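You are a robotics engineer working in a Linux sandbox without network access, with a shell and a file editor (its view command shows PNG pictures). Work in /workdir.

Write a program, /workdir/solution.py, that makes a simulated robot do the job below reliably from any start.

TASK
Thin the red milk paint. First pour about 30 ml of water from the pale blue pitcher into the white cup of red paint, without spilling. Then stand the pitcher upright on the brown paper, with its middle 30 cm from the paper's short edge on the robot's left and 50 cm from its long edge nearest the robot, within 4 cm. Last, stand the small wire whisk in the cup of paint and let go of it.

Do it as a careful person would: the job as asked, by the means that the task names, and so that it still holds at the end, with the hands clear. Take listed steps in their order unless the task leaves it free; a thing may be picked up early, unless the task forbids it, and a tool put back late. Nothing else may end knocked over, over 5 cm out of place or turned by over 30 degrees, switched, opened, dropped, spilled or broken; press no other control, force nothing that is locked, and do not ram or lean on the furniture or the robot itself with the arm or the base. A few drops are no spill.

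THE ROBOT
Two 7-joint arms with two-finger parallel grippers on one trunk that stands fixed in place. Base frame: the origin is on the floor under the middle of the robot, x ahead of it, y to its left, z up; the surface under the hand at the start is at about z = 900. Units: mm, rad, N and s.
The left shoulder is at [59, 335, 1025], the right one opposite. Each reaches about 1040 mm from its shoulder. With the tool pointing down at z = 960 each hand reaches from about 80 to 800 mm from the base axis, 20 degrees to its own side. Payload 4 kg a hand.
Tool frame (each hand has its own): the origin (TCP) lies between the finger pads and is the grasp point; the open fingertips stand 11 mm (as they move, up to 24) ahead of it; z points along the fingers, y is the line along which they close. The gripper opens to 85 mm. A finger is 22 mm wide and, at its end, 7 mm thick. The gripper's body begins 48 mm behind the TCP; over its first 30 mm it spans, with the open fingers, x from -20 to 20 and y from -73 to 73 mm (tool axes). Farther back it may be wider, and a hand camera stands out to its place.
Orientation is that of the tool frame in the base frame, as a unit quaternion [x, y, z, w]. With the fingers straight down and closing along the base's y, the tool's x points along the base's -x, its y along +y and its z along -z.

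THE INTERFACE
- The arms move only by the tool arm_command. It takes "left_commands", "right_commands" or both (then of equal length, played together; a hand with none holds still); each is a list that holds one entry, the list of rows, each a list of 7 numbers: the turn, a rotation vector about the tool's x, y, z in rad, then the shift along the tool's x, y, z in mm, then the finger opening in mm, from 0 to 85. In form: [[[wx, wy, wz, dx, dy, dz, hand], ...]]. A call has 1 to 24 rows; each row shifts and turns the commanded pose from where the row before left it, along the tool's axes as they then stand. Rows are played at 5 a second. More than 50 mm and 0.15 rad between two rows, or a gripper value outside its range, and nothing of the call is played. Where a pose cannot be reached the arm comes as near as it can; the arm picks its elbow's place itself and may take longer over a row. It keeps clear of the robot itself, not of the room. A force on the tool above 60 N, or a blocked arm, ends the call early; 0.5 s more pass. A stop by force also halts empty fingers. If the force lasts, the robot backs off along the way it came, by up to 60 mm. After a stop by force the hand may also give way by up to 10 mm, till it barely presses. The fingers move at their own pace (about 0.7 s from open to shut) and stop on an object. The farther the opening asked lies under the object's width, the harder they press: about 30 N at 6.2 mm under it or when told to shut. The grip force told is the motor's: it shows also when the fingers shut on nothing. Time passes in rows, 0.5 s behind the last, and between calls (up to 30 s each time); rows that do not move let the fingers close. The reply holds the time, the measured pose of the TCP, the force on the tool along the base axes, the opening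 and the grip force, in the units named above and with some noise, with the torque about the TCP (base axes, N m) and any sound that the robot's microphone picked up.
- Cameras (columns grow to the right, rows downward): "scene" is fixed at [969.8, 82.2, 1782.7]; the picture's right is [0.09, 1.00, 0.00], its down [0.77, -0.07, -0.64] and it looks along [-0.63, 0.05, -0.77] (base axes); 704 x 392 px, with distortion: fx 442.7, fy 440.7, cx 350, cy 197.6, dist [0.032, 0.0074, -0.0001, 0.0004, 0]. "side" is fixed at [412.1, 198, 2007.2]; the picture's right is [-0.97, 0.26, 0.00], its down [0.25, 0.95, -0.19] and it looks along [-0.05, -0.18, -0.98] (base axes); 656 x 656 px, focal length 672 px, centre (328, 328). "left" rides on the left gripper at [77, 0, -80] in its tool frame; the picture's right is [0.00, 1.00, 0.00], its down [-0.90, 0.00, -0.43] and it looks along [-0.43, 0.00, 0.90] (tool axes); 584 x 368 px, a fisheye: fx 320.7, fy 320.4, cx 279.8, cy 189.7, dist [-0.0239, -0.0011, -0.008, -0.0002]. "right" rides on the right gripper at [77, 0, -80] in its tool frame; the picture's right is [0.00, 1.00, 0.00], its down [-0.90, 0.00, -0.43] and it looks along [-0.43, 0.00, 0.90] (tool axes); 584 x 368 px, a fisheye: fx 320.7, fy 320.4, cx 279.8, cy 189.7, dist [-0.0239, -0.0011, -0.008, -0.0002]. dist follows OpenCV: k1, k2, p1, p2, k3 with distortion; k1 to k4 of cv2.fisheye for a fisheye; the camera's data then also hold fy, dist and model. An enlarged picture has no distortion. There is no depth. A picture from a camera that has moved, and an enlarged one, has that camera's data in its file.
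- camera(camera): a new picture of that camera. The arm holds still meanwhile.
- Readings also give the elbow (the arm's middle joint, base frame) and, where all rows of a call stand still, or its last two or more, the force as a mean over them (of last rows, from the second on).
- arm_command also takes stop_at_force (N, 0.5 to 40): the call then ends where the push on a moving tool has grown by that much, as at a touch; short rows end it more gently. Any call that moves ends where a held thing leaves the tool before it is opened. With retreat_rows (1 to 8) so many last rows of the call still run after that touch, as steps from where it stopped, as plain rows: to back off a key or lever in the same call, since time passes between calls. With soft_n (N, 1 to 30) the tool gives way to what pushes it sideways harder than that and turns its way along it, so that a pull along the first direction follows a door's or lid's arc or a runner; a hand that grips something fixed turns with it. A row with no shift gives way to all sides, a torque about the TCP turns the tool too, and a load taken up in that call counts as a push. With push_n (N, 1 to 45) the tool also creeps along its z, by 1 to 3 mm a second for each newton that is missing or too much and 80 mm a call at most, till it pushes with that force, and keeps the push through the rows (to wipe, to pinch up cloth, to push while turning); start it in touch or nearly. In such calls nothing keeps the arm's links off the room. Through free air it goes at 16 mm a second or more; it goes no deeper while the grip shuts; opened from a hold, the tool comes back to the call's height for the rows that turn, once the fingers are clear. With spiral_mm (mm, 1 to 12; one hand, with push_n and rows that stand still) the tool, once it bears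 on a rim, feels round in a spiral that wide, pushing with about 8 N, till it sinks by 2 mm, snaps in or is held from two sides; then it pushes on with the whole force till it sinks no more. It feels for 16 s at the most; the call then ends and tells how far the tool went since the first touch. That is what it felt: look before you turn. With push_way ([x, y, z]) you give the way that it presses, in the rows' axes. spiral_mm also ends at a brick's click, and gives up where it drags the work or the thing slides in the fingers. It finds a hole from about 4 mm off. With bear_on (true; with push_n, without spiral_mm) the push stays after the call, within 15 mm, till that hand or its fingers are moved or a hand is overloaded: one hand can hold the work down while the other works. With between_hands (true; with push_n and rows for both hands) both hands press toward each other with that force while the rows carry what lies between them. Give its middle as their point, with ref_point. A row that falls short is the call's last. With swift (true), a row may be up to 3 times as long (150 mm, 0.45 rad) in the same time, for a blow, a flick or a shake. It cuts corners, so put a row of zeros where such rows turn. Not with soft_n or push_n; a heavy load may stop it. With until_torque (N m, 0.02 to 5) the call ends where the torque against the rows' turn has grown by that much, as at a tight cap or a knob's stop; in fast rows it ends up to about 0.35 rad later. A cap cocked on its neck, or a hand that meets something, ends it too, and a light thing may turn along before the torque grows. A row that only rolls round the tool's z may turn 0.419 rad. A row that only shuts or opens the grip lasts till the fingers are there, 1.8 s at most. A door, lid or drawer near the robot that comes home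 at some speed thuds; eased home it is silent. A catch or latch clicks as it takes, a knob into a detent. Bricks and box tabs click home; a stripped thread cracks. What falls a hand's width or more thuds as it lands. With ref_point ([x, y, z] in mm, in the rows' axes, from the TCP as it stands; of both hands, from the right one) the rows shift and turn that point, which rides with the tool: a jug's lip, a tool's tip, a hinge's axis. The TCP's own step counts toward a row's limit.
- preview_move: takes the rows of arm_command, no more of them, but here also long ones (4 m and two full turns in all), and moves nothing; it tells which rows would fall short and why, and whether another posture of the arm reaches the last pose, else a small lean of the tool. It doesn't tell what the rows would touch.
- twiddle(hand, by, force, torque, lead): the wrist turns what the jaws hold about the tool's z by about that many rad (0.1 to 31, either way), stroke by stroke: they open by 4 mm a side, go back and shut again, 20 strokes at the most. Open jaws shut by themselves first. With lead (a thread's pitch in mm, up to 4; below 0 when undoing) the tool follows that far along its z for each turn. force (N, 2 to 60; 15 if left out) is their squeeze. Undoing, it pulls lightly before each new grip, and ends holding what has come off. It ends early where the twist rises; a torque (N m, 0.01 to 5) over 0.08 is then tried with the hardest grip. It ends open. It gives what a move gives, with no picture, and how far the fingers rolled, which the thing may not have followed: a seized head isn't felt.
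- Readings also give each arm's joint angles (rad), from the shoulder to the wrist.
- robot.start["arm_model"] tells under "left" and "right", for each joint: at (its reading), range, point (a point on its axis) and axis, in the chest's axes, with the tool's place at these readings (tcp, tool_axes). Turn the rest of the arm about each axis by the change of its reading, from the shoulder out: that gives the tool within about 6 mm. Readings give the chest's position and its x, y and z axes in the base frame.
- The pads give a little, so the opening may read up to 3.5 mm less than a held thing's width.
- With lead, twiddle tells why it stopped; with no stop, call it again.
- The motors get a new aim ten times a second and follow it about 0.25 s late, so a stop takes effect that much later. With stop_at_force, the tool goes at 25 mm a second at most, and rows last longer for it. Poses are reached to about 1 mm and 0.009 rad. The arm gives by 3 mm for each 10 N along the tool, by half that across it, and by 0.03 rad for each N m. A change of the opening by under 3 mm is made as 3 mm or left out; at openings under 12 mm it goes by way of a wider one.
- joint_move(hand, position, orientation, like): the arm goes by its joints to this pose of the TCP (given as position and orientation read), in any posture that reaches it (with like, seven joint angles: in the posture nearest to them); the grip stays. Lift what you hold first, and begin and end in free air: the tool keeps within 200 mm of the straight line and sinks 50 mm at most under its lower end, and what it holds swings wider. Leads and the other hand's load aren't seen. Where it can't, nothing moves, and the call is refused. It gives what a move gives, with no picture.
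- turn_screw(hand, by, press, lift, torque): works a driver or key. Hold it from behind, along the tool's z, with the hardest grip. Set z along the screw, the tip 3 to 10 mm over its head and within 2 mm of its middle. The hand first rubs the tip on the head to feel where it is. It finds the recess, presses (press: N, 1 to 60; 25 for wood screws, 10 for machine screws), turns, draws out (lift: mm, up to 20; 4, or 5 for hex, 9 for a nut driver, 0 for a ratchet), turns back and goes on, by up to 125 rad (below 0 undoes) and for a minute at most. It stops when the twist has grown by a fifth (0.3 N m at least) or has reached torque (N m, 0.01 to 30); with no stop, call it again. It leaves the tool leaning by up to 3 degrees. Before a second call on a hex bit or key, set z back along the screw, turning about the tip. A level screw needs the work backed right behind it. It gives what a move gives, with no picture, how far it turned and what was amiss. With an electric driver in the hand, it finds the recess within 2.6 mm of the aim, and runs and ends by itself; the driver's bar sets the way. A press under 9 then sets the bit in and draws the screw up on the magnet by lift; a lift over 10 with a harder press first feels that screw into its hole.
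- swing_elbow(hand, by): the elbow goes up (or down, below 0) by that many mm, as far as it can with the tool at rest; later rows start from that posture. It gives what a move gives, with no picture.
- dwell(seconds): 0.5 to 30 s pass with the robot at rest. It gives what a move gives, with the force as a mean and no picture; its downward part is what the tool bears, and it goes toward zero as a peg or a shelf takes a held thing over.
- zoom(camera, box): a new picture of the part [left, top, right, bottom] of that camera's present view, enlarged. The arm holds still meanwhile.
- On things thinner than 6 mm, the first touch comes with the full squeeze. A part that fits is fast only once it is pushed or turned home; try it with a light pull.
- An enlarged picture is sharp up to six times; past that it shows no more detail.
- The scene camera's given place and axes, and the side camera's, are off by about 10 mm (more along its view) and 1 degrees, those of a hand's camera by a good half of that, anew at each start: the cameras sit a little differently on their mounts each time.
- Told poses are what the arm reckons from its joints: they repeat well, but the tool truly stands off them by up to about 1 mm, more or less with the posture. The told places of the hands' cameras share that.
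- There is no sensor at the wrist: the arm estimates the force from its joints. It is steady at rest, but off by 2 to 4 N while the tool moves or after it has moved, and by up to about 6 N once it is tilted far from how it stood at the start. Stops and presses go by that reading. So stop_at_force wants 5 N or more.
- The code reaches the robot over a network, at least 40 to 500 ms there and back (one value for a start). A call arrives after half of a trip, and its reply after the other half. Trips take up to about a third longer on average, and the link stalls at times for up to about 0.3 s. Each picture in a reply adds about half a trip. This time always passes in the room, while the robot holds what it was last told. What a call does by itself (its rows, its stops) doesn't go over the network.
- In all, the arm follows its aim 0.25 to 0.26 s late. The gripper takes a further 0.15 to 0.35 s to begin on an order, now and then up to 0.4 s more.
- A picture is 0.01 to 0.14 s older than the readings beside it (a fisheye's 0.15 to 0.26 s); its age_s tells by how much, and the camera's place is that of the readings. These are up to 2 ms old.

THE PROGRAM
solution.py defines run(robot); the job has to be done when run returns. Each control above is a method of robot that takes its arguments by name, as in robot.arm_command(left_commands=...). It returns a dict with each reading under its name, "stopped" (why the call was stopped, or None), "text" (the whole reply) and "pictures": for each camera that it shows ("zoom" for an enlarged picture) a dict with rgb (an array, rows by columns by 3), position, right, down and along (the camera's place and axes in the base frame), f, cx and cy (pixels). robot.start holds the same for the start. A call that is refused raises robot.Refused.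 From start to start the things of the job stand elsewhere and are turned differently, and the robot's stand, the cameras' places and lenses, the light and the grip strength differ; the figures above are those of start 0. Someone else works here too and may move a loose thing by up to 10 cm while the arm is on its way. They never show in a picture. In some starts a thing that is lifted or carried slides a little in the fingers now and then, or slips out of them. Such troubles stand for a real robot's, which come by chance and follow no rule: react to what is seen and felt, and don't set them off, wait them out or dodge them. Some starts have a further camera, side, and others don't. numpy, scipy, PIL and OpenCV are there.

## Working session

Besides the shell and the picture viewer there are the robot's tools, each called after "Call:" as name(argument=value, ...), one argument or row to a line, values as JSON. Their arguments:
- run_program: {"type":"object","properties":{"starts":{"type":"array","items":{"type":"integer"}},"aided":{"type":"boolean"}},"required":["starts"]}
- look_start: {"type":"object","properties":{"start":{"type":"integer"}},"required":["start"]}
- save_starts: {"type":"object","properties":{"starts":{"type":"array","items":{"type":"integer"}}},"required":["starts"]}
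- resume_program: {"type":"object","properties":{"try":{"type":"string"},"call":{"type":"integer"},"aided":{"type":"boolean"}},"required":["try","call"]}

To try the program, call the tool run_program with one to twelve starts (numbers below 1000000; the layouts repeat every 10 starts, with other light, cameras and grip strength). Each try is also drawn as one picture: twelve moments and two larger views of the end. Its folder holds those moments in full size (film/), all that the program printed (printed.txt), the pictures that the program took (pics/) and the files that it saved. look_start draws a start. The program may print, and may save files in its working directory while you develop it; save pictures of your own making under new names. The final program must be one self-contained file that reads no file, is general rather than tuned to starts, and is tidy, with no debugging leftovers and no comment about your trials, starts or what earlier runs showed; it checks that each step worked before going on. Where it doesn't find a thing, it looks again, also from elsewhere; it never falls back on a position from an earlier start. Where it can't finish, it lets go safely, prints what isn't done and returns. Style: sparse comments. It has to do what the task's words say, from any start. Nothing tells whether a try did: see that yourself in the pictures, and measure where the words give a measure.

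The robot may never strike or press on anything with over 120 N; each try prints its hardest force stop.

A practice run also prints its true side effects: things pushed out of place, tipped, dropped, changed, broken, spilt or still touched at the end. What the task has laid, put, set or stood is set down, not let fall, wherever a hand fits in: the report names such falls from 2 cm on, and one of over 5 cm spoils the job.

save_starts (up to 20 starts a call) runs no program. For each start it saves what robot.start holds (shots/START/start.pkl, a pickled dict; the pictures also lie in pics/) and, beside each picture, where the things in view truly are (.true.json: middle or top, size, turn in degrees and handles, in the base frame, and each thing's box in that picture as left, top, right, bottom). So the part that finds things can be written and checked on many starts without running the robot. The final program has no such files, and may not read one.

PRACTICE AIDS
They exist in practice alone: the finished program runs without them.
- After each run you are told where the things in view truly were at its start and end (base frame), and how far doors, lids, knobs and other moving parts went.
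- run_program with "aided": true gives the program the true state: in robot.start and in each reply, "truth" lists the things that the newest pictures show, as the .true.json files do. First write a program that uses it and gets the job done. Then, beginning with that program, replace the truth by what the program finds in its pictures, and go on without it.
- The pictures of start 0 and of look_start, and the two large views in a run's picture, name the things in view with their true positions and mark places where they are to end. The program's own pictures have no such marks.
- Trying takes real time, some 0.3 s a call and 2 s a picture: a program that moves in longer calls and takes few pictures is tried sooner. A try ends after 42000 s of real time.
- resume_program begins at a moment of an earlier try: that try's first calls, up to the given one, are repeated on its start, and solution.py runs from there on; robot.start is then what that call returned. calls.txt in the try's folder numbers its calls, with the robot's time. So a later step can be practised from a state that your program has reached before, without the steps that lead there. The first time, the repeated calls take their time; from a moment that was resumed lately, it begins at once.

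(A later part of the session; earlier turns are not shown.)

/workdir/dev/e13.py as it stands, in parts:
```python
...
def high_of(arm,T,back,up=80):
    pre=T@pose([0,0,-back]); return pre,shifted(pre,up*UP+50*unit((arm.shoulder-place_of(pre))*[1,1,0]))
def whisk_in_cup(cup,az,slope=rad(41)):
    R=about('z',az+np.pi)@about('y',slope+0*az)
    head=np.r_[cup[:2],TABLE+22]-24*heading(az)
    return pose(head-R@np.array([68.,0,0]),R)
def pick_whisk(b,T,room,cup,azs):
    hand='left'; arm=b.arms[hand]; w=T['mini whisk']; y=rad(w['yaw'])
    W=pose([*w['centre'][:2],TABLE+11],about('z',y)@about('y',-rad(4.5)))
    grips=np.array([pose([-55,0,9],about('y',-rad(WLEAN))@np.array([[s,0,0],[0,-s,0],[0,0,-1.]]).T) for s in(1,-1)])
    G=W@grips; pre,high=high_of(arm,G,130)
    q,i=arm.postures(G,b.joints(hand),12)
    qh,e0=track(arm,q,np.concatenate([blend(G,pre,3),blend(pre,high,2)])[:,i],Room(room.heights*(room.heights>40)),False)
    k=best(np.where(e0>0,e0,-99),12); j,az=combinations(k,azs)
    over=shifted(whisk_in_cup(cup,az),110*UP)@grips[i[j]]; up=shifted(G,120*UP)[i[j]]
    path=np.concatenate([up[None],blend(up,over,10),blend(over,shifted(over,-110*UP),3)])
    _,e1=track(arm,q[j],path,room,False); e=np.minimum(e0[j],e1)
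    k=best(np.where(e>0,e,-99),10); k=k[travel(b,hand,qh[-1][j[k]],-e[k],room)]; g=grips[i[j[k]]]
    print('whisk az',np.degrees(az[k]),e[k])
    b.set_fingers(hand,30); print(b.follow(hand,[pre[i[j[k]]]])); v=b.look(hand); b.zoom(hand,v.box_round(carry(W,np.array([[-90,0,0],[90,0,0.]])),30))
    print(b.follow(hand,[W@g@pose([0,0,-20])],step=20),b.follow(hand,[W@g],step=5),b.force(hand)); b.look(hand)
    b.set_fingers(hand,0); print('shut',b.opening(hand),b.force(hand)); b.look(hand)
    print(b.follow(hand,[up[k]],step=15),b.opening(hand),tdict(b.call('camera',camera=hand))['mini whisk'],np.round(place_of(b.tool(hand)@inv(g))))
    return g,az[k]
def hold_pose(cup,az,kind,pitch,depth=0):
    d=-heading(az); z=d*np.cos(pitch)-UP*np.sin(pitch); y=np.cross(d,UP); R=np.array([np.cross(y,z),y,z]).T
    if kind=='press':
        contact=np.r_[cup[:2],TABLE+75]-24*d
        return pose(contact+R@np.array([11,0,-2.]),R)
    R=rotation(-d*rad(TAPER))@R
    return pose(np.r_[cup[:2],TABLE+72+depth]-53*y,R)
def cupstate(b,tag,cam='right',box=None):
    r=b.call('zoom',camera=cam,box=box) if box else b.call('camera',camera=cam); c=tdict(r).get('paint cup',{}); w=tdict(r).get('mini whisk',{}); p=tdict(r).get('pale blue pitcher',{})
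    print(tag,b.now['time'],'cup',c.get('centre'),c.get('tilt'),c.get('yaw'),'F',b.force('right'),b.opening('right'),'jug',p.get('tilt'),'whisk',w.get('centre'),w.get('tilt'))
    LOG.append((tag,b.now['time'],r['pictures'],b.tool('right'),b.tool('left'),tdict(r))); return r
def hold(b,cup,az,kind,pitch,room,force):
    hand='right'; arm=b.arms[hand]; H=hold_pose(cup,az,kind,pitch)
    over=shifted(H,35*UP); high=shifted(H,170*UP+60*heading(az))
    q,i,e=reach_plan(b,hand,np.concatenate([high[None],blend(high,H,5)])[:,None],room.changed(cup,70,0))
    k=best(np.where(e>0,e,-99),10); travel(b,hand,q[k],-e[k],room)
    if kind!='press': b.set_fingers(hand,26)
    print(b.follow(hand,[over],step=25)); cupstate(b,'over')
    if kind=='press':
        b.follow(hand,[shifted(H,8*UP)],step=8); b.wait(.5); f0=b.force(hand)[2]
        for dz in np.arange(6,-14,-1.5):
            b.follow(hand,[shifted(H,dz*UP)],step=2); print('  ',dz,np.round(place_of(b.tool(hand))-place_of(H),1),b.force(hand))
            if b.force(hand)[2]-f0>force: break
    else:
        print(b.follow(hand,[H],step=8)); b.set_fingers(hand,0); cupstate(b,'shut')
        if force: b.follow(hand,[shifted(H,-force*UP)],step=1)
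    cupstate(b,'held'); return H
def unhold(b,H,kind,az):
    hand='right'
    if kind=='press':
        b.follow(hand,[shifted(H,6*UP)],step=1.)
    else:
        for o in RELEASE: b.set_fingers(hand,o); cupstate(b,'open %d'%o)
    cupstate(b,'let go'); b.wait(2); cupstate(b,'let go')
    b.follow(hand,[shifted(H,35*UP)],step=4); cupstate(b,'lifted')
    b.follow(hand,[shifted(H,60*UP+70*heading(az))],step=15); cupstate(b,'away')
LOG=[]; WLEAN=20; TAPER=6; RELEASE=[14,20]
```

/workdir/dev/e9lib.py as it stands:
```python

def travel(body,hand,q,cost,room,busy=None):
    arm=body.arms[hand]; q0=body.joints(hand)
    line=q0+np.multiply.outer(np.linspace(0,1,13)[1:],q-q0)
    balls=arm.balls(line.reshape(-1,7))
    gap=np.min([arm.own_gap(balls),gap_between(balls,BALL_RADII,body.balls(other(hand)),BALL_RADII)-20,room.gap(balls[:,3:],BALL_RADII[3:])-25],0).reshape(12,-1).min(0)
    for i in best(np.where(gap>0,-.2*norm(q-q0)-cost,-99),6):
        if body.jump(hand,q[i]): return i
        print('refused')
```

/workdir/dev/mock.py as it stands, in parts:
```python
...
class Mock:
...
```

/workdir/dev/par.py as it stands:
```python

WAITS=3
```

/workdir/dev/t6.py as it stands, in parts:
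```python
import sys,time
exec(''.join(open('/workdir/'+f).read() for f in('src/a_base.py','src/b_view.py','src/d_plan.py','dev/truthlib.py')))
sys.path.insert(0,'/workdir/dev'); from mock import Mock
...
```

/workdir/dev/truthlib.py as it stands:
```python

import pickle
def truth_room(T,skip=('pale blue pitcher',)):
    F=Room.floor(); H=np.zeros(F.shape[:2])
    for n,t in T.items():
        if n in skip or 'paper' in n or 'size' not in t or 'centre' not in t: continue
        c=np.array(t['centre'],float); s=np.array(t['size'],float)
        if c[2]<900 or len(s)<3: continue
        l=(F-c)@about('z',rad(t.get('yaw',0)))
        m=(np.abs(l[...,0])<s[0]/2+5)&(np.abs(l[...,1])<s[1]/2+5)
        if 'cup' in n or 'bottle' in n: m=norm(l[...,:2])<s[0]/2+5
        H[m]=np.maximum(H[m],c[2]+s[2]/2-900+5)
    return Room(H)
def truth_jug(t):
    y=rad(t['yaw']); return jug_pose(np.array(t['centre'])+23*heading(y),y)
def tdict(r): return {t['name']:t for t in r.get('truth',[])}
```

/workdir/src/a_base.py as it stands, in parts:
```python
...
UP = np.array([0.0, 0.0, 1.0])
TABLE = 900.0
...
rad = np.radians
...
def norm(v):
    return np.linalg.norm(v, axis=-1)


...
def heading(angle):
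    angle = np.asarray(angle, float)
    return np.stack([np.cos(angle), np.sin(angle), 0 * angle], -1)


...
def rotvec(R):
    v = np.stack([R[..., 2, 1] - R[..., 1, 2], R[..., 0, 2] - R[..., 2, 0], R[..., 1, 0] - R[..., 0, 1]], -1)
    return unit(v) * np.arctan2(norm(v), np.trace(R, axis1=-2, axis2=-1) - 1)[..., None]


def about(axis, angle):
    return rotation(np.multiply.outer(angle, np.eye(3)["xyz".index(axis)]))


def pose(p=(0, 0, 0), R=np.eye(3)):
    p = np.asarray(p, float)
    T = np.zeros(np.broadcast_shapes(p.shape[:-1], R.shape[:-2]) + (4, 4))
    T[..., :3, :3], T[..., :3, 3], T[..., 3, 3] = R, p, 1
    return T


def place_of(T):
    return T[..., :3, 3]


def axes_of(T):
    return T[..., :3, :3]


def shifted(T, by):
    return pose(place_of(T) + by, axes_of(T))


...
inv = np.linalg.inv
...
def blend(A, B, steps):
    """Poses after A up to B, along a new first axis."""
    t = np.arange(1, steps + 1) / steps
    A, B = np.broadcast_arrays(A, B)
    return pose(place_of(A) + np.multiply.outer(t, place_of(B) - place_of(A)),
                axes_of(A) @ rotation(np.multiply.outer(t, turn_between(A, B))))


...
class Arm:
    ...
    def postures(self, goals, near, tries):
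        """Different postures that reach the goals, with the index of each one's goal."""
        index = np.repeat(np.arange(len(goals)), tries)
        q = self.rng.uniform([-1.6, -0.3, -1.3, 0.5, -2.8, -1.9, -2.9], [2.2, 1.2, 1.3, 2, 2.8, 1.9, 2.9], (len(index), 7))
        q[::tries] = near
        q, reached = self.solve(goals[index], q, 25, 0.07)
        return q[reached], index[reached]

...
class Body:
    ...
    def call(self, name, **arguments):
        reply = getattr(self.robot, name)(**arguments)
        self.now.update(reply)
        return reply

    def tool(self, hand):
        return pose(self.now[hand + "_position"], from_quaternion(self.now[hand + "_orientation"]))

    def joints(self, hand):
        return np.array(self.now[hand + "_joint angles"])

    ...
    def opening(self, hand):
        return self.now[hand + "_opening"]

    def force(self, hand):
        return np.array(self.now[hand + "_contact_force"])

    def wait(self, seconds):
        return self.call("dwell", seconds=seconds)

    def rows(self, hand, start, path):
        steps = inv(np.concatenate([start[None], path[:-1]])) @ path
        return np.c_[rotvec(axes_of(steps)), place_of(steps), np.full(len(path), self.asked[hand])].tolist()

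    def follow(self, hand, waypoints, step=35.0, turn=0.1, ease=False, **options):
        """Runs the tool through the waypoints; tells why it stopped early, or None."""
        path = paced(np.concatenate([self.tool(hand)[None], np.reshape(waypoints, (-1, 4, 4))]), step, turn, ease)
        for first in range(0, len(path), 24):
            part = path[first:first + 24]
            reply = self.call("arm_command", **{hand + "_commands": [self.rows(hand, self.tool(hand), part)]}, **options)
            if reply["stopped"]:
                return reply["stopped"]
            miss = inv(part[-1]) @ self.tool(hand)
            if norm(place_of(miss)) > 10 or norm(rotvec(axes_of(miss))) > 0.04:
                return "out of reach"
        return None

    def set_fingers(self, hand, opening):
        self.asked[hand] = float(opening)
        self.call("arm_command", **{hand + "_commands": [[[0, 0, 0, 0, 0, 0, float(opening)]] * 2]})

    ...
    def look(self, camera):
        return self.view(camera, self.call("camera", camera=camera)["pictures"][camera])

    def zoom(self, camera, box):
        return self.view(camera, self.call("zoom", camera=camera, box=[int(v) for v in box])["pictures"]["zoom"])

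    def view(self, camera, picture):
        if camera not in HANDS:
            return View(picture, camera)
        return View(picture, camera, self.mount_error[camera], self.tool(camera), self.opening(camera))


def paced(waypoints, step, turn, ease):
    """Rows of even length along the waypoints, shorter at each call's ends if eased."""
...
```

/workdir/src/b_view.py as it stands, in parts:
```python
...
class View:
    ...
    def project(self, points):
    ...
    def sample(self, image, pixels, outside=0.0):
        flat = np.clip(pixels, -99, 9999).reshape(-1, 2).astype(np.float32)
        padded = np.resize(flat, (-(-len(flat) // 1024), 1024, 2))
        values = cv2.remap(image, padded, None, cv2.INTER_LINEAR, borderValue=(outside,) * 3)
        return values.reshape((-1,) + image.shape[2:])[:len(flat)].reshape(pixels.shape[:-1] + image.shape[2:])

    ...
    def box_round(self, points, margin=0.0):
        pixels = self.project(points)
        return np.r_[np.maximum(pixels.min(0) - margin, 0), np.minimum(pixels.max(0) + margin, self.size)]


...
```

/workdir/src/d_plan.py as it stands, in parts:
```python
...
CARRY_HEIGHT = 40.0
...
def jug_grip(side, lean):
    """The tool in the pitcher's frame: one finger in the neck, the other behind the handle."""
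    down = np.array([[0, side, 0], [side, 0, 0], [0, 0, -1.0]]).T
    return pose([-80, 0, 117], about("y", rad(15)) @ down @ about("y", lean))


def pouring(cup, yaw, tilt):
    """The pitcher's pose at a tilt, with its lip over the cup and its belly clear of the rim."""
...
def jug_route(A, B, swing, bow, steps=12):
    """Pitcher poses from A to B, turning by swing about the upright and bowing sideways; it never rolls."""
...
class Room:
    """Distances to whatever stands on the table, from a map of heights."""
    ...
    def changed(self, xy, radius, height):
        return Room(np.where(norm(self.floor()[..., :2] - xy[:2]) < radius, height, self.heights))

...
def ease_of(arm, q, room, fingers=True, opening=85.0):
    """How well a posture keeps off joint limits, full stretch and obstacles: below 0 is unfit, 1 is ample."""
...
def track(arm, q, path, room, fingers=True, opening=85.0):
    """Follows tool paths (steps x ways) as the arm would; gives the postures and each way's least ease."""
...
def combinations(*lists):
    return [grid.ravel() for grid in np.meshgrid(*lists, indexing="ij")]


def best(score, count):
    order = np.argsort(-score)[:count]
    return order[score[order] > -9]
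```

```bash
cd /workdir && python3 - <<'EOF'
s=open('src/a_base.py').read()
a=s.index('    def follow('); b=s.index('    def set_fingers')
s=s[:a]+'''    def follow(self, hand, waypoints, step=35.0, turn=0.1, ease=False, start=None, **options):
        """Runs the tool through the waypoints, reckoned from start if given; tells why it stopped early, or None."""
        start = self.tool(hand) if start is None else start
        path = paced(np.concatenate([start[None], np.reshape(waypoints, (-1, 4, 4))]), step, turn, ease)
        for first in range(0, len(path), 24):
            part = path[first:first + 24]
            reply = self.call("arm_command", **{hand + "_commands": [self.rows(hand, start, part)]}, **options)
            if reply["stopped"]:
                return reply["stopped"]
            start = part[-1]
            miss = inv(start) @ self.tool(hand)
            if norm(place_of(miss)) > 14 or norm(rotvec(axes_of(miss))) > 0.08:
                return "out of reach"
        return None

    def shift(self, hand, by, step, **options):
        return self.follow(hand, [shifted(self.tool(hand), by)], step, **options)

'''+s[b:]
open('src/a_base.py','w').write(s)
s=open('dev/e13.py').read()
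s=s.replace("_,e1=track(arm,q[j],path,room,False)","_,e1=track(arm,q[j],path,Room(room.heights*(room.heights>90)),False,10)").replace("Room(room.heights*(room.heights>40)),False)","Room(room.heights*(room.heights>40)),False,30)")
a=s.index("        b.follow(hand,[shifted(H,8*UP)],step=8)"); b=s.index("    cupstate(b,'held')")
s=s[:a]+'''        b.follow(hand,[shifted(H,3*UP)],step=8); b.wait(.5); f0=b.force(hand)[2]
        for k in range(12):
            b.shift(hand,-1.5*UP,2); print('  ',k,np.round(place_of(b.tool(hand))-place_of(H),1),b.force(hand))
            if b.force(hand)[2]-f0>force: break
        H=shifted(H,(3-1.5*(k+1))*UP)
    else:
        print(b.follow(hand,[H],step=8)); b.set_fingers(hand,0); cupstate(b,'shut')
        if force: b.shift(hand,-force*UP,1)
'''+s[b:]
s=s.replace("b.follow(hand,[shifted(H,6*UP)],step=1.)","b.shift(hand,(place_of(b.tool(hand))[2]-place_of(H)[2]+4)*UP,1.)")
s=s.replace("return pose(np.r_[cup[:2],TABLE+72+depth]-53*y,R)","return pose(np.r_[cup[:2],TABLE+72+depth]-53*y,R)")
open('dev/e13.py','w').write(s)
EOF
cat > dev/e15.py <<'EOF'

import time
def wall_points(cup,az):
    z=np.arange(14,66,.2); a=az[:,None]+rad(np.linspace(-4,4,7))
    return np.r_[cup[:2],TABLE]+heading(a)[:,:,None]*(43+z*.11)[:,None]+z[:,None]*UP,z
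def edges(v,cup,az):
    P,z=wall_points(cup,az); px=v.project(P); rgb=v.sample(v.rgb,px).mean(1)+4
    f=ndimage.gaussian_filter1d(np.log(rgb[...,1]/rgb[...,0]),3,axis=1,order=1)
    return z[f.argmax(1)],f.max(1)
def pour_test(b,T,room,cup,V):
    hand='left'; arm=b.arms[hand]; J=truth_jug(T['pale blue pitcher']); full=room.changed(place_of(J),115,160); room=truth_room(T)
    g=jug_grip(-1,rad(-25)); yaw=rad(160); G=J@g; pre,high=high_of(arm,G,80); up=shifted(J,CARRY_HEIGHT*UP)
    q,_=arm.postures(G[None],b.joints(hand),24); qh,e0=track(arm,q,np.concatenate([blend(G,pre,2),blend(pre,high,2)])[:,None].repeat(len(q),1),room,False)
    at=lambda t: shifted(pouring(cup,yaw,rad(t)),V['fwd']*heading(yaw)+V['high']*UP+8*heading(yaw-np.pi/2))
    path=np.concatenate([up[None],jug_route(up[None],at(30.)[None],np.array([0.]),np.array([100.]))[:,0],at(np.linspace(30,85,6)[1:])])
    _,e1=track(arm,q,(path@g)[:,None].repeat(len(q),1),room,opening=60); e=np.minimum(e0,e1); k=best(np.where(e>0,e,-99),8); print('ease',e[k])
    travel(b,hand,qh[-1][k],-e[k],full); b.follow(hand,[pre]); b.follow(hand,[G],step=12); f0=b.force(hand); b.set_fingers(hand,72); b.set_fingers(hand,0); print('opening',b.opening(hand))
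    b.follow(hand,[up@g],step=8); print('lifted',b.opening(hand),b.wait(1)['left_mean force'],f0)
    cup=np.array(cupstate(b,'cup')['truth'] and tdict(b.now).get('paint cup',{'centre':cup})['centre'],float)
    H=hold(b,cup,rad(V['az']),V['kind'],rad(V['pitch']),room,V['force'])
    v=b.look('right'); az=rad(V['az']+180+np.arange(-45,46,10.)+(0 if V['kind']=='press' else -25)); P,_=wall_points(cup,az); box=[int(x) for x in v.box_round(P.reshape(-1,3),25)]
    def level(tag):
        r=cupstate(b,tag,box=box); return edges(b.view('right',r['pictures']['zoom']),cup,az)[0]
    print(b.follow(hand,np.concatenate([path[1:13],at(np.linspace(30,45,6)[1:])])@g,step=25,turn=.06,ease=True)); z0=level('base'); print(z0); cupstate(b,'45'); t=45.; wet=False
    while t<(47 if DRY else 85):
        t1=t+(V['step'] if wet else 1.); b.follow(hand,[at(t1)@g],turn=.03,start=at(t)@g); t=t1
        d=level('tilt %.1f'%t)-z0; rise=np.median(d); print('    rise %.2f'%rise,np.round(d,1),b.opening(hand),b.force(hand)); c=tdict(b.now).get('paint cup',{})
        wet|=rise>.25
        if wet: cupstate(b,'wide')
        if rise>3.6 or c.get('tilt',0)>4 or time.time()-T0>4500: break
    b.follow(hand,at(np.linspace(t,t-14,5)[1:])@g,turn=.06,start=at(t)@g); print('    rise',np.median(level('back')-z0))
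    if c.get('tilt',0)>4: return
    for s in(1,3): b.wait(s); print('    rise',np.median(level('back')-z0))
    b.follow(hand,at(np.linspace(t-14,30,5)[1:])@g,turn=.06); cupstate(b,'30')
    unhold(b,H,V['kind'],rad(V['az']))
def whisk_test(b,T,room,cup,V):
    g,waz=pick_whisk(b,T,room,cup,rad([40.,60,80,100]))
    if V['kind']: H=hold(b,cup,rad(V['az']),V['kind'],rad(V['pitch']),room,V['force'])
    else: H=hold_pose(cup,rad(250),'press',rad(10)); H=shifted(H,80*UP+90*heading(rad(250))); q,_=b.arms['right'].postures(H[None],b.joints('right'),12); travel(b,'right',q,-ease_of(b.arms['right'],q,room),room)
    cup=np.array(cupstate(b,'cup')['truth'] and tdict(b.now)['paint cup']['centre'],float)
    W=whisk_in_cup(cup,waz)@g; print(b.follow('left',[shifted(W,110*UP)],step=25)); cupstate(b,'over'); b.follow('left',[shifted(W,55*UP)],step=12); cupstate(b,'near'); print(np.round(place_of(shifted(W,55*UP)@inv(g))))
    v=b.view('scene',robot_start['pictures']['scene']); b.zoom('scene',v.box_round(cup[None]+40*UP,70))
    if DRY:
        b.follow('left',[shifted(W,150*UP)])
    else:
        for dz in(35,18,0):
            b.follow('left',[shifted(W,dz*UP)],step=6); cupstate(b,'down %d'%dz); print(b.force('left'))
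            if tdict(b.now)['paint cup']['tilt']>6: return
        b.set_fingers('left',25); cupstate(b,'released'); b.follow('left',[W@pose([0,0,-50])],step=12); cupstate(b,'left away'); b.wait(3); cupstate(b,'waited'); b.zoom('scene',v.box_round(cup[None]+40*UP,70))
    if V['kind']: unhold(b,H,V['kind'],rad(V['az']))
def run(robot):
    global T0,robot_start,RELEASE
    T0=time.time(); robot_start=robot.start
    V=dict(test='pour',kind='press',az=250,pitch=8,force=15,step=1.,fwd=12,high=8,release=[14,20]); V.update(VARIANTS[tuple(robot.start['pictures']['scene']['position'])]); print(V); RELEASE=V['release']
    b=Body(robot); T=tdict(robot.start); T.update(tdict(b.call('camera',camera='side' if 'side' in robot.start['pictures'] else 'scene')))
    room=truth_room(T,()); cup=np.array(T['paint cup']['centre'],float)
    try: (pour_test if V['test']=='pour' else whisk_test)(b,T,room,cup,V)
    finally: pickle.dump(LOG,open('log.pkl','wb')); print('real minutes',(time.time()-T0)/60)
EOF
cat > dev/mkvar.py <<'EOF'
import pickle,sys
V={4:dict(test='whisk',kind=None),14:dict(test='whisk'),24:dict(test='whisk',kind='pinch',pitch=30,force=1.5),
 34:dict(force=7),44:dict(step=.6),54:dict(step=1.6),64:dict(force=25),
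 74:dict(kind='pinch',pitch=30,force=1.5),84:dict(kind='pinch',pitch=45,force=1.5,step=.6,release=[12,16,20],high=0),94:dict(kind='pinch',pitch=30,force=0,step=1.6,release=[26],high=-5)}
print('DRY=%s;VARIANTS='%sys.argv[1]+repr({tuple(pickle.load(open(f'shots/{n}/start.pkl','rb'))['pictures']['scene']['position']):v for n,v in V.items()}))
EOF
```

```text
(no output)
```

Call:
save_starts(
  starts=[24,34,44,54,64,74,84,94],
)

```text
shots/24: start.pkl, pics/000_scene.true.json, pics/000_right.true.json, pics/000_left.true.json, pics/000_side.true.json
shots/34: start.pkl, pics/000_scene.true.json, pics/000_right.true.json, pics/000_left.true.json, pics/000_side.true.json
shots/44: start.pkl, pics/000_scene.true.json, pics/000_right.true.json, pics/000_left.true.json, pics/000_side.true.json
shots/54: start.pkl, pics/000_scene.true.json, pics/000_right.true.json, pics/000_left.true.json, pics/000_side.true.json
shots/64: start.pkl, pics/000_scene.true.json, pics/000_right.true.json, pics/000_left.true.json, pics/000_side.true.json
shots/74: start.pkl, pics/000_scene.true.json, pics/000_right.true.json, pics/000_left.true.json, pics/000_side.true.json
shots/84: start.pkl, pics/000_scene.true.json, pics/000_right.true.json, pics/000_left.true.json, pics/000_side.true.json
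shots/94: start.pkl, pics/000_scene.true.json, pics/000_right.true.json, pics/000_left.true.json, pics/000_side.true.json
```

```bash
cd /workdir && python3 dev/mkvar.py True > dev/par.py && cut -c1-200 dev/par.py && dev/mk.sh src/a_base.py src/b_view.py src/d_plan.py dev/truthlib.py dev/e9lib.py dev/e13.py dev/par.py dev/e15.py
```

```text
DRY=True;VARIANTS={(np.float64(1086.3), np.float64(-295.9), np.float64(2033.0)): {'test': 'whisk', 'kind': None}, (np.float64(934.3), np.float64(211.7), np.float64(1826.0)): {'test': 'whisk'}, (np.flo
ok
```

Call:
run_program(
  starts=[4,24,44,94],
  aided=true,
)

```text
start 4: the program ran to its end; ended at 10 s after 13 calls; force stops 0; side effects: none; picture: runs/023_start4/film.png
truly, at the start (base frame, mm): pale blue pitcher middle [568.0, 288.0, 978.0], turned 160.0 degrees; paint cup middle [498.0, -144.0, 938.0], turned 154.0 degrees; papered table top top [540.0, -300.0, 900.0], turned -90.0 degrees; mini whisk middle [316.0, 1.0, 912.0], turned -6.0 degrees; white mixing cup middle [280.0, 595.0, 938.0], turned -90.0 degrees; bottle cap middle [326.0, 323.0, 1030.0], turned -28.0 degrees; kitchen scale tare button middle [238.0, 729.0, 919.0], slid to -0.0 (shut 0.0, open 2.0); powder spoon middle [475.0, 700.0, 909.0], turned -87.0 degrees; kitchen scale middle [320.0, 790.0, 909.0], turned -86.0 degrees; bonding agent bottle middle [326.0, 323.0, 967.0], turned -28.0 degrees; two-inch paint brush middle [405.0, 57.0, 907.0], turned 4.0 degrees; yellow mixing cup middle [580.0, 600.0, 938.0], turned -90.0 degrees; kraft paper sheet middle [534.0, -316.0, 900.0], its own corners [[172.0, 411.0, 900.0], [165.0, -1039.0, 900.0], [887.0, -1044.0, 900.0], [888.0, 435.0, 900.0]], 100% lying open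; half-painted board middle [504.0, -425.0, 910.0], turned -21.0 degrees; used measuring scoop middle [356.0, 231.0, 918.0], turned -90.0 degrees; mixer switch middle [424.0, 922.0, 933.0], slid to 0.0 (shut 0.0, open 12.0)
truly, at the end (base frame, mm): pale blue pitcher middle [568.0, 288.0, 978.0], turned 160.0 degrees; paint cup middle [498.0, -144.0, 938.0], turned 154.0 degrees; papered table top top [540.0, -300.0, 900.0], turned -90.0 degrees; mini whisk middle [316.0, 1.0, 912.0], turned -6.0 degrees; kraft paper sheet middle [534.0, -316.0, 900.0], its own corners [[172.0, 411.0, 900.0], [165.0, -1039.0, 900.0], [887.0, -1044.0, 900.0], [888.0, 435.0, 900.0]], 100% lying open; half-painted board middle [504.0, -425.0, 910.0], turned -21.0 degrees; white mixing cup middle [280.0, 595.0, 938.0], turned -90.0 degrees; bottle cap middle [326.0, 323.0, 1030.0], turned -28.0 degrees; kitchen scale tare button middle [238.0, 729.0, 919.0], slid to -0.0 (shut 0.0, open 2.0); powder spoon middle [475.0, 700.0, 909.0], turned -87.0 degrees; kitchen scale middle [320.0, 790.0, 909.0], turned -86.0 degrees; bonding agent bottle middle [326.0, 323.0, 967.0], turned -28.0 degrees; two-inch paint brush middle [405.0, 57.0, 907.0], turned 4.0 degrees; yellow mixing cup middle [580.0, 600.0, 938.0], turned -90.0 degrees; used measuring scoop middle [356.0, 231.0, 918.0], turned -90.0 degrees; mixer switch middle [424.0, 922.0, 933.0], slid to 0.0 (shut 0.0, open 12.0)
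truly, parts that move: kitchen scale tare button slides from 0 (shut) to 2 (open) mm: -0 at the start, -0 to -0 on the way, -0 at the end; mixer switch slides from 0 (shut) to 12 (open) mm: 0 at the start, 0 to 0 on the way, 0 at the end

start 24: the program ran to its end; ended at 27 s after 32 calls; force stops 0; side effects: none; picture: runs/023_start24/film.png
truly, at the start (base frame, mm): pale blue pitcher middle [568.0, 288.0, 978.0], turned 160.0 degrees; paint cup middle [498.0, -144.0, 938.0], turned 154.0 degrees; papered table top top [540.0, -300.0, 900.0], turned -90.0 degrees; mini whisk middle [316.0, 1.0, 912.0], turned -6.0 degrees; white mixing cup middle [280.0, 595.0, 938.0], turned -90.0 degrees; bottle cap middle [326.0, 323.0, 1030.0], turned -28.0 degrees; kitchen scale tare button middle [238.0, 729.0, 919.0], slid to -0.0 (shut 0.0, open 2.0); powder spoon middle [475.0, 700.0, 909.0], turned -87.0 degrees; two-inch paint brush middle [405.0, 57.0, 907.0], turned 4.0 degrees; kitchen scale middle [320.0, 790.0, 909.0], turned -86.0 degrees; bonding agent bottle middle [326.0, 323.0, 967.0], turned -28.0 degrees; yellow mixing cup middle [580.0, 600.0, 938.0], turned -90.0 degrees; kraft paper sheet middle [534.0, -316.0, 900.0], its own corners [[172.0, 411.0, 900.0], [165.0, -1039.0, 900.0], [887.0, -1044.0, 900.0], [888.0, 435.0, 900.0]], 100% lying open; half-painted board middle [504.0, -425.0, 910.0], turned -21.0 degrees; used measuring scoop middle [356.0, 231.0, 918.0], turned -90.0 degrees; mixer switch middle [424.0, 922.0, 933.0], slid to 0.0 (shut 0.0, open 12.0)
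truly, at the end (base frame, mm): pale blue pitcher middle [568.0, 288.0, 978.0], turned 160.0 degrees; paint cup middle [500.0, -145.0, 938.0], turned 146.0 degrees; papered table top top [540.0, -300.0, 900.0], turned -90.0 degrees; mini whisk middle [316.0, 1.0, 912.0], turned -6.0 degrees; kraft paper sheet middle [534.0, -316.0, 900.0], its own corners [[172.0, 411.0, 900.0], [165.0, -1039.0, 900.0], [887.0, -1044.0, 900.0], [888.0, 435.0, 900.0]], 100% lying open; white mixing cup middle [280.0, 595.0, 938.0], turned -90.0 degrees; half-painted board middle [504.0, -424.0, 910.0], turned -21.0 degrees; two-inch paint brush middle [406.0, 57.0, 907.0], turned 4.0 degrees; bottle cap middle [326.0, 323.0, 1030.0], turned -28.0 degrees; kitchen scale tare button middle [238.0, 729.0, 919.0], slid to -0.0 (shut 0.0, open 2.0); powder spoon middle [475.0, 700.0, 909.0], turned -87.0 degrees; kitchen scale middle [320.0, 790.0, 909.0], turned -86.0 degrees; bonding agent bottle middle [326.0, 323.0, 967.0], turned -28.0 degrees; yellow mixing cup middle [580.0, 600.0, 938.0], turned -90.0 degrees; used measuring scoop middle [356.0, 231.0, 918.0], turned -90.0 degrees; mixer switch middle [424.0, 922.0, 933.0], slid to 0.0 (shut 0.0, open 12.0)
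truly, parts that move: kitchen scale tare button slides from 0 (shut) to 2 (open) mm: -0 at the start, -0 to -0 on the way, -0 at the end; mixer switch slides from 0 (shut) to 12 (open) mm: 0 at the start, 0 to 0 on the way, 0 at the end

start 44: the program ran to its end; ended at 60 s after 47 calls; force stops 0; side effects: pitcher is still touched; picture: runs/023_start44/film.png
truly, at the start (base frame, mm): pale blue pitcher middle [568.0, 288.0, 978.0], turned 160.0 degrees; paint cup middle [498.0, -144.0, 938.0], turned 154.0 degrees; papered table top top [540.0, -300.0, 900.0], turned -90.0 degrees; mini whisk middle [316.0, 1.0, 912.0], turned -6.0 degrees; white mixing cup middle [280.0, 595.0, 938.0], turned -90.0 degrees; bottle cap middle [326.0, 323.0, 1030.0], turned -28.0 degrees; kitchen scale tare button middle [238.0, 729.0, 919.0], slid to -0.0 (shut 0.0, open 2.0); powder spoon middle [475.0, 700.0, 909.0], turned -87.0 degrees; kitchen scale middle [320.0, 790.0, 909.0], turned -86.0 degrees; bonding agent bottle middle [326.0, 323.0, 967.0], turned -28.0 degrees; two-inch paint brush middle [405.0, 57.0, 907.0], turned 4.0 degrees; yellow mixing cup middle [580.0, 600.0, 938.0], turned -90.0 degrees; kraft paper sheet middle [534.0, -316.0, 900.0], its own corners [[172.0, 411.0, 900.0], [165.0, -1039.0, 900.0], [887.0, -1044.0, 900.0], [888.0, 435.0, 900.0]], 100% lying open; used measuring scoop middle [356.0, 231.0, 918.0], turned -90.0 degrees; mixer switch middle [424.0, 922.0, 933.0], slid to 0.0 (shut 0.0, open 12.0); powder tub middle [590.0, 810.0, 943.0], turned -55.0 degrees
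truly, at the end (base frame, mm): pale blue pitcher middle [652.0, -200.0, 1063.0], turned 153.0 degrees; paint cup middle [497.0, -143.0, 938.0], turned 160.0 degrees; papered table top top [540.0, -300.0, 900.0], turned -90.0 degrees; mini whisk middle [316.0, 1.0, 912.0], turned -6.0 degrees; kraft paper sheet middle [534.0, -316.0, 900.0], its own corners [[172.0, 411.0, 900.0], [165.0, -1039.0, 900.0], [887.0, -1044.0, 900.0], [888.0, 435.0, 900.0]], 100% lying open; half-painted board middle [504.0, -425.0, 910.0], turned -21.0 degrees; two-inch paint brush middle [405.0, 57.0, 907.0], turned 4.0 degrees
truly, parts that move: kitchen scale tare button slides from 0 (shut) to 2 (open) mm: -0 at the start, -0 to -0 on the way, -0 at the end; mixer switch slides from 0 (shut) to 12 (open) mm: 0 at the start, 0 to 0 on the way, 0 at the end

start 94: the program ran to its end; ended at 75 s after 43 calls; force stops 0; side effects: pitcher is still touched; picture: runs/023_start94/film.png
truly, at the start (base frame, mm): pale blue pitcher middle [568.0, 288.0, 978.0], turned 160.0 degrees; paint cup middle [498.0, -144.0, 938.0], turned 154.0 degrees; papered table top top [540.0, -300.0, 900.0], turned -90.0 degrees; mini whisk middle [316.0, 1.0, 912.0], turned -6.0 degrees; bottle cap middle [326.0, 323.0, 1030.0], turned -28.0 degrees; bonding agent bottle middle [326.0, 323.0, 967.0], turned -28.0 degrees; used measuring scoop middle [356.0, 231.0, 918.0], turned -90.0 degrees; two-inch paint brush middle [405.0, 57.0, 907.0], turned 4.0 degrees; kraft paper sheet middle [534.0, -316.0, 900.0], its own corners [[172.0, 411.0, 900.0], [165.0, -1039.0, 900.0], [887.0, -1044.0, 900.0], [888.0, 435.0, 900.0]], 100% lying open; half-painted board middle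 [504.0, -425.0, 910.0], turned -21.0 degrees
truly, at the end (base frame, mm): pale blue pitcher middle [654.0, -200.0, 1050.0], turned 152.0 degrees; paint cup middle [500.0, -142.0, 938.0], turned 155.0 degrees; papered table top top [540.0, -300.0, 900.0], turned -90.0 degrees; mini whisk middle [316.0, 1.0, 912.0], turned -6.0 degrees; kraft paper sheet middle [534.0, -316.0, 900.0], its own corners [[172.0, 411.0, 900.0], [165.0, -1039.0, 900.0], [887.0, -1044.0, 900.0], [888.0, 435.0, 900.0]], 100% lying open; half-painted board middle [504.0, -425.0, 910.0], turned -21.0 degrees; two-inch paint brush middle [405.0, 57.0, 907.0], turned 4.0 degrees
```

```bash
cd /workdir; for D in runs/022*; do echo == $D; cat $D/out.txt $D/printed.txt | cut -c1-170 | sed 's/ whisk \[31[67].0, 1.0, 912.0\] 4//; s/\.0,/,/g'; done
```

```text
== runs/022*cat: 'runs/022*/out.txt': No such file or directory
cat: 'runs/022*/printed.txt': No such file or directory
```

```bash
cd /workdir && cat > dev/show.sh <<'EOF'
#!/bin/sh
cd /workdir; for D in runs/$1*; do echo == $D; cat $D/out.txt $D/printed.txt 2>/dev/null | sed 's/ whisk \[31[67].0, 1.0, 912.0\] 4//; s/\.0\([],]\)/\1/g; s/  */ /g; s/ whisk None None//; s/ jug None//; s/ jug 0//' | grep -v '^None$' | cut -c1-${2:-150}; done
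EOF
chmod +x dev/show.sh; dev/show.sh 023
```

```text
== runs/023_start24
{'test': 'whisk', 'kind': 'pinch', 'az': 250, 'pitch': 30, 'force': 1.5, 'step': 1, 'fwd': 12, 'high': 8, 'release': [14, 20]}
whisk az [] []
None None [-0.1 0. 0. ]
shut 0.0 [ 0. 0. -0.1]
None 0.0 {'name': 'mini whisk', 'centre': [316, 1, 912], 'size': [173, 33, 32], 'yaw': -6, 'tilt': 4, 'foot_top_z': [889, 934]} []
over 11.4 cup [498, -144, 938] 0 154.0 F [ 0.4 -0.9 -0.5] 26.0
shut 14.6 cup [498, -144, 938] 0 154.0 F [0.4 0.1 1.7] 9.1
held 15.7 cup [498, -144, 938] 0 154.0 F [ 0.3 -0.4 3. ] 9.1
cup 15.7 cup [498, -144, 938] 0 154.0 F [ 0.3 -0.4 3. ] 9.1
over 15.7 cup [498, -144, 938] 0 154.0 F [ 0.3 -0.4 3. ] 9.1
near 15.7 cup [498, -144, 938] 0 154.0 F [ 0.3 -0.4 3. ] 9.1
[]
open 14 17.8 cup [501, -142, 939] 1 157.0 F [ 0. -0.6 1.2] 14.3
open 20 19.3 cup [501, -145, 938] 0 154.0 F [-0.2 -0.4 -1.1] 20.3
let go 19.3 cup [501, -145, 938] 0 154.0 F [-0.2 -0.4 -1.1] 20.3
let go 22.1 cup [500, -145, 938] 0 146.0 F [-0.3 -0.2 -1.1] 20.3
lifted 24.5 cup [500, -145, 938] 0 146.0 F [ 0.3 0.8 -1.7] 20.3
away 26.4 cup [500, -145, 938] 0 146.0 F [-0.1 0.5 -2.3] 20.3
real minutes 1.6274833838144938
== runs/023_start4
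{'test': 'whisk', 'kind': None, 'az': 250, 'pitch': 8, 'force': 15, 'step': 1, 'fwd': 12, 'high': 8, 'release': [14, 20]}
whisk az [] []
None None [ 0. 0.1 -0.1]
shut 0.0 [-0.1 0.2 0. ]
None 0.0 {'name': 'mini whisk', 'centre': [316, 1, 912], 'size': [173, 33, 32], 'yaw': -6, 'tilt': 4, 'foot_top_z': [889, 934]} []
cup 8.9 cup [498, -144, 938] 0 154.0 F [ 0.6 2.2 -3. ] 85.2
over 8.9 cup [498, -144, 938] 0 154.0 F [ 0.6 2.2 -3. ] 85.2
near 8.9 cup [498, -144, 938] 0 154.0 F [ 0.6 2.2 -3. ] 85.2
[]
real minutes 0.2214203675587972
== runs/023_start44
{'test': 'pour', 'kind': 'press', 'az': 250, 'pitch': 8, 'force': 15, 'step': 0.6, 'fwd': 12, 'high': 8, 'release': [14, 20]}
ease [1. 0.98885376 0.98697663 0.93760187]
opening 62.3
lifted 60.8 [-0.97, -0.32, -9.22] [-1.2 2.3 0.7]
cup 15.1 cup [498, -144, 938] 0 154.0 F [-0.1 0.2 -0.6] 85.2 jug 14
over 21.8 cup [498, -144, 938] 0 154.0 F [-2.7 4.9 3.3] 85.2 jug 14
 0 [ 0.4 -0.2 1.4] [-0.3 5.1 5.2]
 1 [ 0.4 -0.1 0.9] [-0.5 4.4 7. ]
 2 [0.3 0.1 0.4] [-1.2 5.7 9.5]
 3 [ 0.1 -0.2 0. ] [-1. 5.8 11.1]
 4 [ 0.4 0.3 -0.1] [-1.2 5.3 13.9]
 5 [ 0.3 0.3 -0.4] [-0.7 5.2 18. ]
 6 [ 0.3 0.3 -0.5] [-0.8 4.8 20.6]
held 29.9 cup [498, -144, 938] 0 154.0 F [-0.8 4.8 20.6] 85.2 jug 14
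base 39.0 cup [498, -144, 938] 1 154.0 F [-1.2 4.9 21.4] 85.2 jug 49
[44. 41.8 43. 41.2 42.4 42.2 42.4 42.4 42.6 43. ]
45 39.0 cup [498, -144, 938] 1 154.0 F [-1.2 4.9 21.4] 85.2 jug 49
tilt 46.0 40.0 cup [498, -144, 938] 1 154.0 F [-1.1 4.9 21.4] 85.2 jug 50
 rise 0.00 [ 0. 1.6 -1.6 1.4 0. 0.2 0. 0. 0. -0.2] 60.1 [-4. 0.7 -7.8]
tilt 47.0 41.6 cup [498, -144, 938] 1 154.0 F [-1.2 4.6 21.5] 85.2 jug 51
 rise 0.10 [ 0.2 1.8 -1.6 1. 0. 0.2 0. 0.2 0. 0. ] 60.1 [-1.5 0.4 -8.2]
back 43.5 cup [498, -144, 938] 1 154.0 F [-1.1 4.6 21.4] 85.2 jug 38
 rise 0.19999999999999574
back 45.2 cup [498, -144, 938] 1 154.0 F [-1.2 4.8 21.6] 85.2 jug 38
 rise 0.19999999999999574
back 48.9 cup [498, -144, 938] 0 154.0 F [-1. 4.7 21.7] 85.2 jug 38
 rise 0.0
30 49.9 cup [498, -144, 938] 0 154.0 F [-1. 4.8 21.2] 85.2 jug 35
let go 53.0 cup [498, -146, 938] 0 154.0 F [-1.9 4.3 3.6] 85.2 jug 35
let go 55.7 cup [497, -143, 938] 0 160.0 F [-2. 4.4 3.6] 85.2 jug 35
lifted 57.8 cup [497, -143, 938] 0 160.0 F [-1.6 5.8 1.6] 85.2 jug 35
away 59.5 cup [497, -143, 938] 0 160.0 F [-1.8 6.2 3.6] 85.2 jug 35
real minutes 5.212684075037639
== runs/023_start94
{'test': 'pour', 'kind': 'pinch', 'az': 250, 'pitch': 30, 'force': 0, 'step': 1.6, 'fwd': 12, 'high': -5, 'release': [26]}
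ease [0.98280205 0.98078514 0.93162872]
opening 61.2
lifted 59.6 [-2.02, -0.63, -9.72] [-2.2 -1.1 3.6]
cup 23.4 cup [498, -144, 938] 0 154.0 F [0.3 0.7 0.3] 85.2 jug 10
over 32.3 cup [498, -144, 938] 0 154.0 F [0.2 0.3 3.7] 25.6 jug 10
shut 36.2 cup [498, -144, 938] 0 154.0 F [-0.2 1. 3.7] 9.6 jug 10
held 36.2 cup [498, -144, 938] 0 154.0 F [-0.2 1. 3.7] 9.6 jug 10
base 47.6 cup [498, -144, 938] 0 154.0 F [-0.7 1.3 3.9] 9.6 jug 47
[43.2 42.8 42.4 42.2 41.8 41.6 16.6 41.2 40.8 40.6]
45 47.6 cup [498, -144, 938] 0 154.0 F [-0.7 1.3 3.9] 9.6 jug 47
tilt 46.0 50.4 cup [498, -144, 938] 0 154.0 F [-0.7 1.2 3.9] 9.6 jug 48
 rise 0.00 [ 0. 0. 0. 0. 0. 0. -0.2 -0.2 0. -0.2] 59.2 [-3.3 -0.9 -8.8]
tilt 47.0 51.9 cup [498, -144, 938] 0 154.0 F [-0.8 1.4 4. ] 9.6 jug 49
 rise 0.00 [ 0. 0. 0. 0. 0.2 0. 0. -0.2 0. -0.2] 59.2 [-3. 0.3 -8.5]
back 54.4 cup [498, -144, 938] 0 154.0 F [-0.7 1.4 3.8] 9.6 jug 36
 rise 0.0
back 56.7 cup [498, -144, 938] 0 154.0 F [-0.7 1.4 4. ] 9.6 jug 36
 rise 0.0
back 61.0 cup [498, -144, 938] 0 154.0 F [-0.7 1.4 4. ] 9.6 jug 36
 rise 0.0
30 63.1 cup [498, -144, 938] 0 154.0 F [-1.2 1.8 4.4] 9.6 jug 33
open 26 65.2 cup [500, -142, 938] 0 154.0 F [-0.7 1.5 0.4] 26.0 jug 33
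let go 65.2 cup [500, -142, 938] 0 155.0 F [-0.7 1.5 0.4] 26.0 jug 33
let go 68.9 cup [500, -142, 938] 0 155.0 F [-0.6 1.5 0.4] 26.0 jug 33
lifted 72.0 cup [500, -142, 938] 0 155.0 F [-0.6 1.4 0.5] 26.0 jug 33
away 74.3 cup [500, -142, 938] 0 155.0 F [-0.2 1.1 0. ] 26.0 jug 33
real minutes 5.989591014385224
```

```bash
cd /workdir && cat > dev/t7.py <<'EOF'
import sys,time
exec(''.join(open('/workdir/'+f).read() for f in('src/a_base.py','src/b_view.py','src/d_plan.py','dev/truthlib.py','dev/e9lib.py','dev/e13.py')))
sys.path.insert(0,'/workdir/dev'); from mock import Mock
m=Mock(4); b=Body(m); T=m.T; room=truth_room(T,()); cup=np.array(T['paint cup']['centre'],float)
arm=b.arms['left']; w=T['mini whisk']; y=rad(w['yaw'])
W=pose([*w['centre'][:2],TABLE+11],about('z',y)@about('y',-rad(4.5)))
grips=np.array([pose([-55,0,9],about('y',-rad(WLEAN))@np.array([[s,0,0],[0,-s,0],[0,0,-1.]]).T) for s in(1,-1)])
G=W@grips; pre,high=high_of(arm,G,130); print(np.round(G[0],2))
q,i=arm.postures(G,b.joints('left'),12); print(len(q),np.round(q,2),i)
R=Room(room.heights*(room.heights>40))
qh,e0=track(arm,q,np.concatenate([blend(G,pre,3),blend(pre,high,2)])[:,i],R,False,30); print(e0)
k=best(np.where(e0>0,e0,-99),12); j,az=combinations(k,rad(np.arange(0,360,30.)))
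over=shifted(whisk_in_cup(cup,az),110*UP)@grips[i[j]]; up=shifted(G,120*UP)[i[j]]
path=np.concatenate([up[None],blend(up,over,10),blend(over,shifted(over,-110*UP),3)])
for n in(1,5,11,14):
    _,e1=track(arm,q[j],path[:n],Room(room.heights*(room.heights>90)),False,10); print(n,np.round(e1.reshape(-1,12).max(0),2))
EOF
python3 dev/t7.py
```

```text
[[ 9.0000e-01 -1.0000e-01  4.1000e-01  2.6077e+02]
 [-1.0000e-01 -9.9000e-01 -4.0000e-02  6.8100e+00]
 [ 4.1000e-01  0.0000e+00 -9.1000e-01  9.1566e+02]
 [ 0.0000e+00  0.0000e+00  0.0000e+00  1.0000e+00]]
19 [[-2.72 -1.21  1.25  2.18  1.34  1.97 -2.51]
 [-1.68 -0.27 -2.89  2.15  0.57  0.62 -1.58]
 [ 1.99  0.32  0.82  2.17  0.28  0.57 -1.33]
 [-0.91 -1.09 -1.29  2.13 -1.05  1.11  0.06]
 [ 1.15  0.27 -0.22  2.14  0.73  0.73 -1.81]
 [ 0.41  0.86 -1.55  2.12 -1.88 -1.51  0.77]
 [-0.96 -1.25 -1.16  2.12  2.   -1.31 -2.98]
 [ 2.15  0.38  1.05  2.18  0.08  0.55 -1.12]
 [-0.96 -1.24 -1.16  2.13 -1.14  1.3  -2.98]
 [ 1.49  0.26  0.19  2.16  0.59  0.66  1.47]
 [ 2.23  1.28  2.05  2.18 -1.13  1.35 -2.96]
 [-0.87 -0.82 -1.54  2.12  2.35 -0.8  -0.21]
 [-1.25 -1.66 -0.69  2.13 -1.31  1.95 -2.76]
 [ 0.69  0.38 -0.82  2.13  0.95  0.91  1.11]
 [ 0.65  0.4  -0.88  2.13  0.97  0.93  1.09]
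 [ 2.24  1.24  2.02  2.18 -1.11  1.3  -2.98]
 [ 2.09  0.36  0.97  2.17 -2.98 -0.56 -1.21]
 [ 2.25  0.47  1.24  2.18  2.98 -0.56 -0.88]
 [-1.23 -1.64 -0.72  2.13  1.84 -1.92  0.37]] [0 0 0 0 0 0 0 0 1 1 1 1 1 1 1 1 1 1 1]
[-0.11131741 -0.33241375 -0.00749815 -1.54279372 -0.3325025  -0.33925959
 -1.83372475 -0.15760004 -1.81788782 -0.32787479 -1.89591129 -1.04688629
 -1.74210963 -0.32808638 -0.32812009 -1.82480669 -0.09846873 -0.37341583
 -1.73615944]Traceback (most recent call last):
  File "/workdir/dev/t7.py", line 16, in <module>
    _,e1=track(arm,q[j],path[:n],Room(room.heights*(room.heights>90)),False,10); print(n,np.round(e1.reshape(-1,12).max(0),2))
                                                                                                  ~~~~~~~~~~~~~~~~~~~~~^^^
    return umr_maximum(a, axis, None, out, keepdims, initial, where)
ValueError: zero-size array to reduction operation maximum which has no identity
```

```bash
cd /workdir && sed -i 's/WLEAN=20/WLEAN=0/' dev/e13.py && python3 dev/t7.py | tail -5; python3 - <<'EOF'
import pickle
s=pickle.load(open('/workdir/shots/4/start.pkl','rb')); print(s['arm_model']['left']['range'])
EOF
```

```text
 -1.65047506  1.         -1.8957396  -1.8957396  -0.11382968 -0.08696596]
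1 [1. 1. 1. 1. 1. 1. 1. 1. 1. 1. 1. 1.]
5 [1.   0.8  0.7  0.58 0.72 0.93 1.   1.   1.   1.   1.   1.  ]
11 [ 1.    0.53 -0.11 -0.1  -0.02 -0.12 -0.04 -0.07  0.84  1.    1.    1.  ]
14 [ 1.    0.53 -0.11 -0.1  -0.02 -0.12 -0.04 -0.07  0.84  1.    1.    1.  ]
[[-3.05433, 3.05433], [-2.19911, 2.19911], [-3.05433, 3.05433], [0.03491, 2.53073], [-3.05433, 3.05433], [-2.04204, 2.04204], [-3.05433, 3.05433]]
```

```bash
cd /workdir && sed -i 's/rad(\[40.,60,80,100\])/rad([330.,345,0,15])/' dev/e15.py && python3 - <<'EOF'
s=open('dev/e13.py').read()
a=s.index('def unhold'); b=s.index('LOG=[]')
s=s[:a]+'''def watch(b,tag,n):
    out=[]
    for i in range(n):
        r=b.call('arm_command',right_commands=[[[0,0,0,0,0,0,b.asked['right']]]]); c=tdict(b.call('camera',camera='right')).get('paint cup',{})
        out.append('%.1f:%d,%d,%d/%d/%d'%(r['time'],*c['centre'],c['tilt'],c['yaw']))
        if c['tilt']>8: print(tag,*out); raise SystemExit
    print(tag,b.opening('right'),*out)
def unhold(b,H,kind,az):
    hand='right'; watch(b,'before',1)
    if kind=='press':
        b.shift(hand,(place_of(b.tool(hand))[2]-place_of(H)[2]+PRESS_UP)*UP,1.); watch(b,'eased',6)
    else:
        o0=b.opening(hand)
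        for o in RELEASE: b.set_fingers(hand,o0+o); watch(b,'open +%d'%o,5)
    b.follow(hand,[shifted(H,40*UP)],step=4); watch(b,'lifted',3)
    b.follow(hand,[shifted(H,60*UP+70*heading(az))],step=15); cupstate(b,'away')
PRESS_UP=3
'''+s[b:]
open('dev/e13.py','w').write(s)
s=open('dev/mkvar.py').read()
a=s.index('V={'); b=s.index("print(")
s=s[:a]+'''V={4:dict(test='whisk',kind=None),14:dict(test='whisk'),24:dict(test='whisk',kind='pinch',pitch=30,force=1.5),
 34:dict(force=7),44:dict(step=.6),54:dict(step=1.6),
 74:dict(kind='pinch',pitch=30,force=1.5),84:dict(kind='pinch',pitch=45,force=1.5,step=.6,high=0),94:dict(kind='pinch',pitch=30,force=0,step=1.6,high=-5)}
'''+s[b:]
open('dev/mkvar.py','w').write(s)
EOF
sed -i 's/release=\[14,20\]/release=[3.5,12]/' dev/e15.py; python3 dev/mkvar.py True > dev/par.py && dev/mk.sh src/a_base.py src/b_view.py src/d_plan.py dev/truthlib.py dev/e9lib.py dev/e13.py dev/par.py dev/e15.py
```

```text
ok
```

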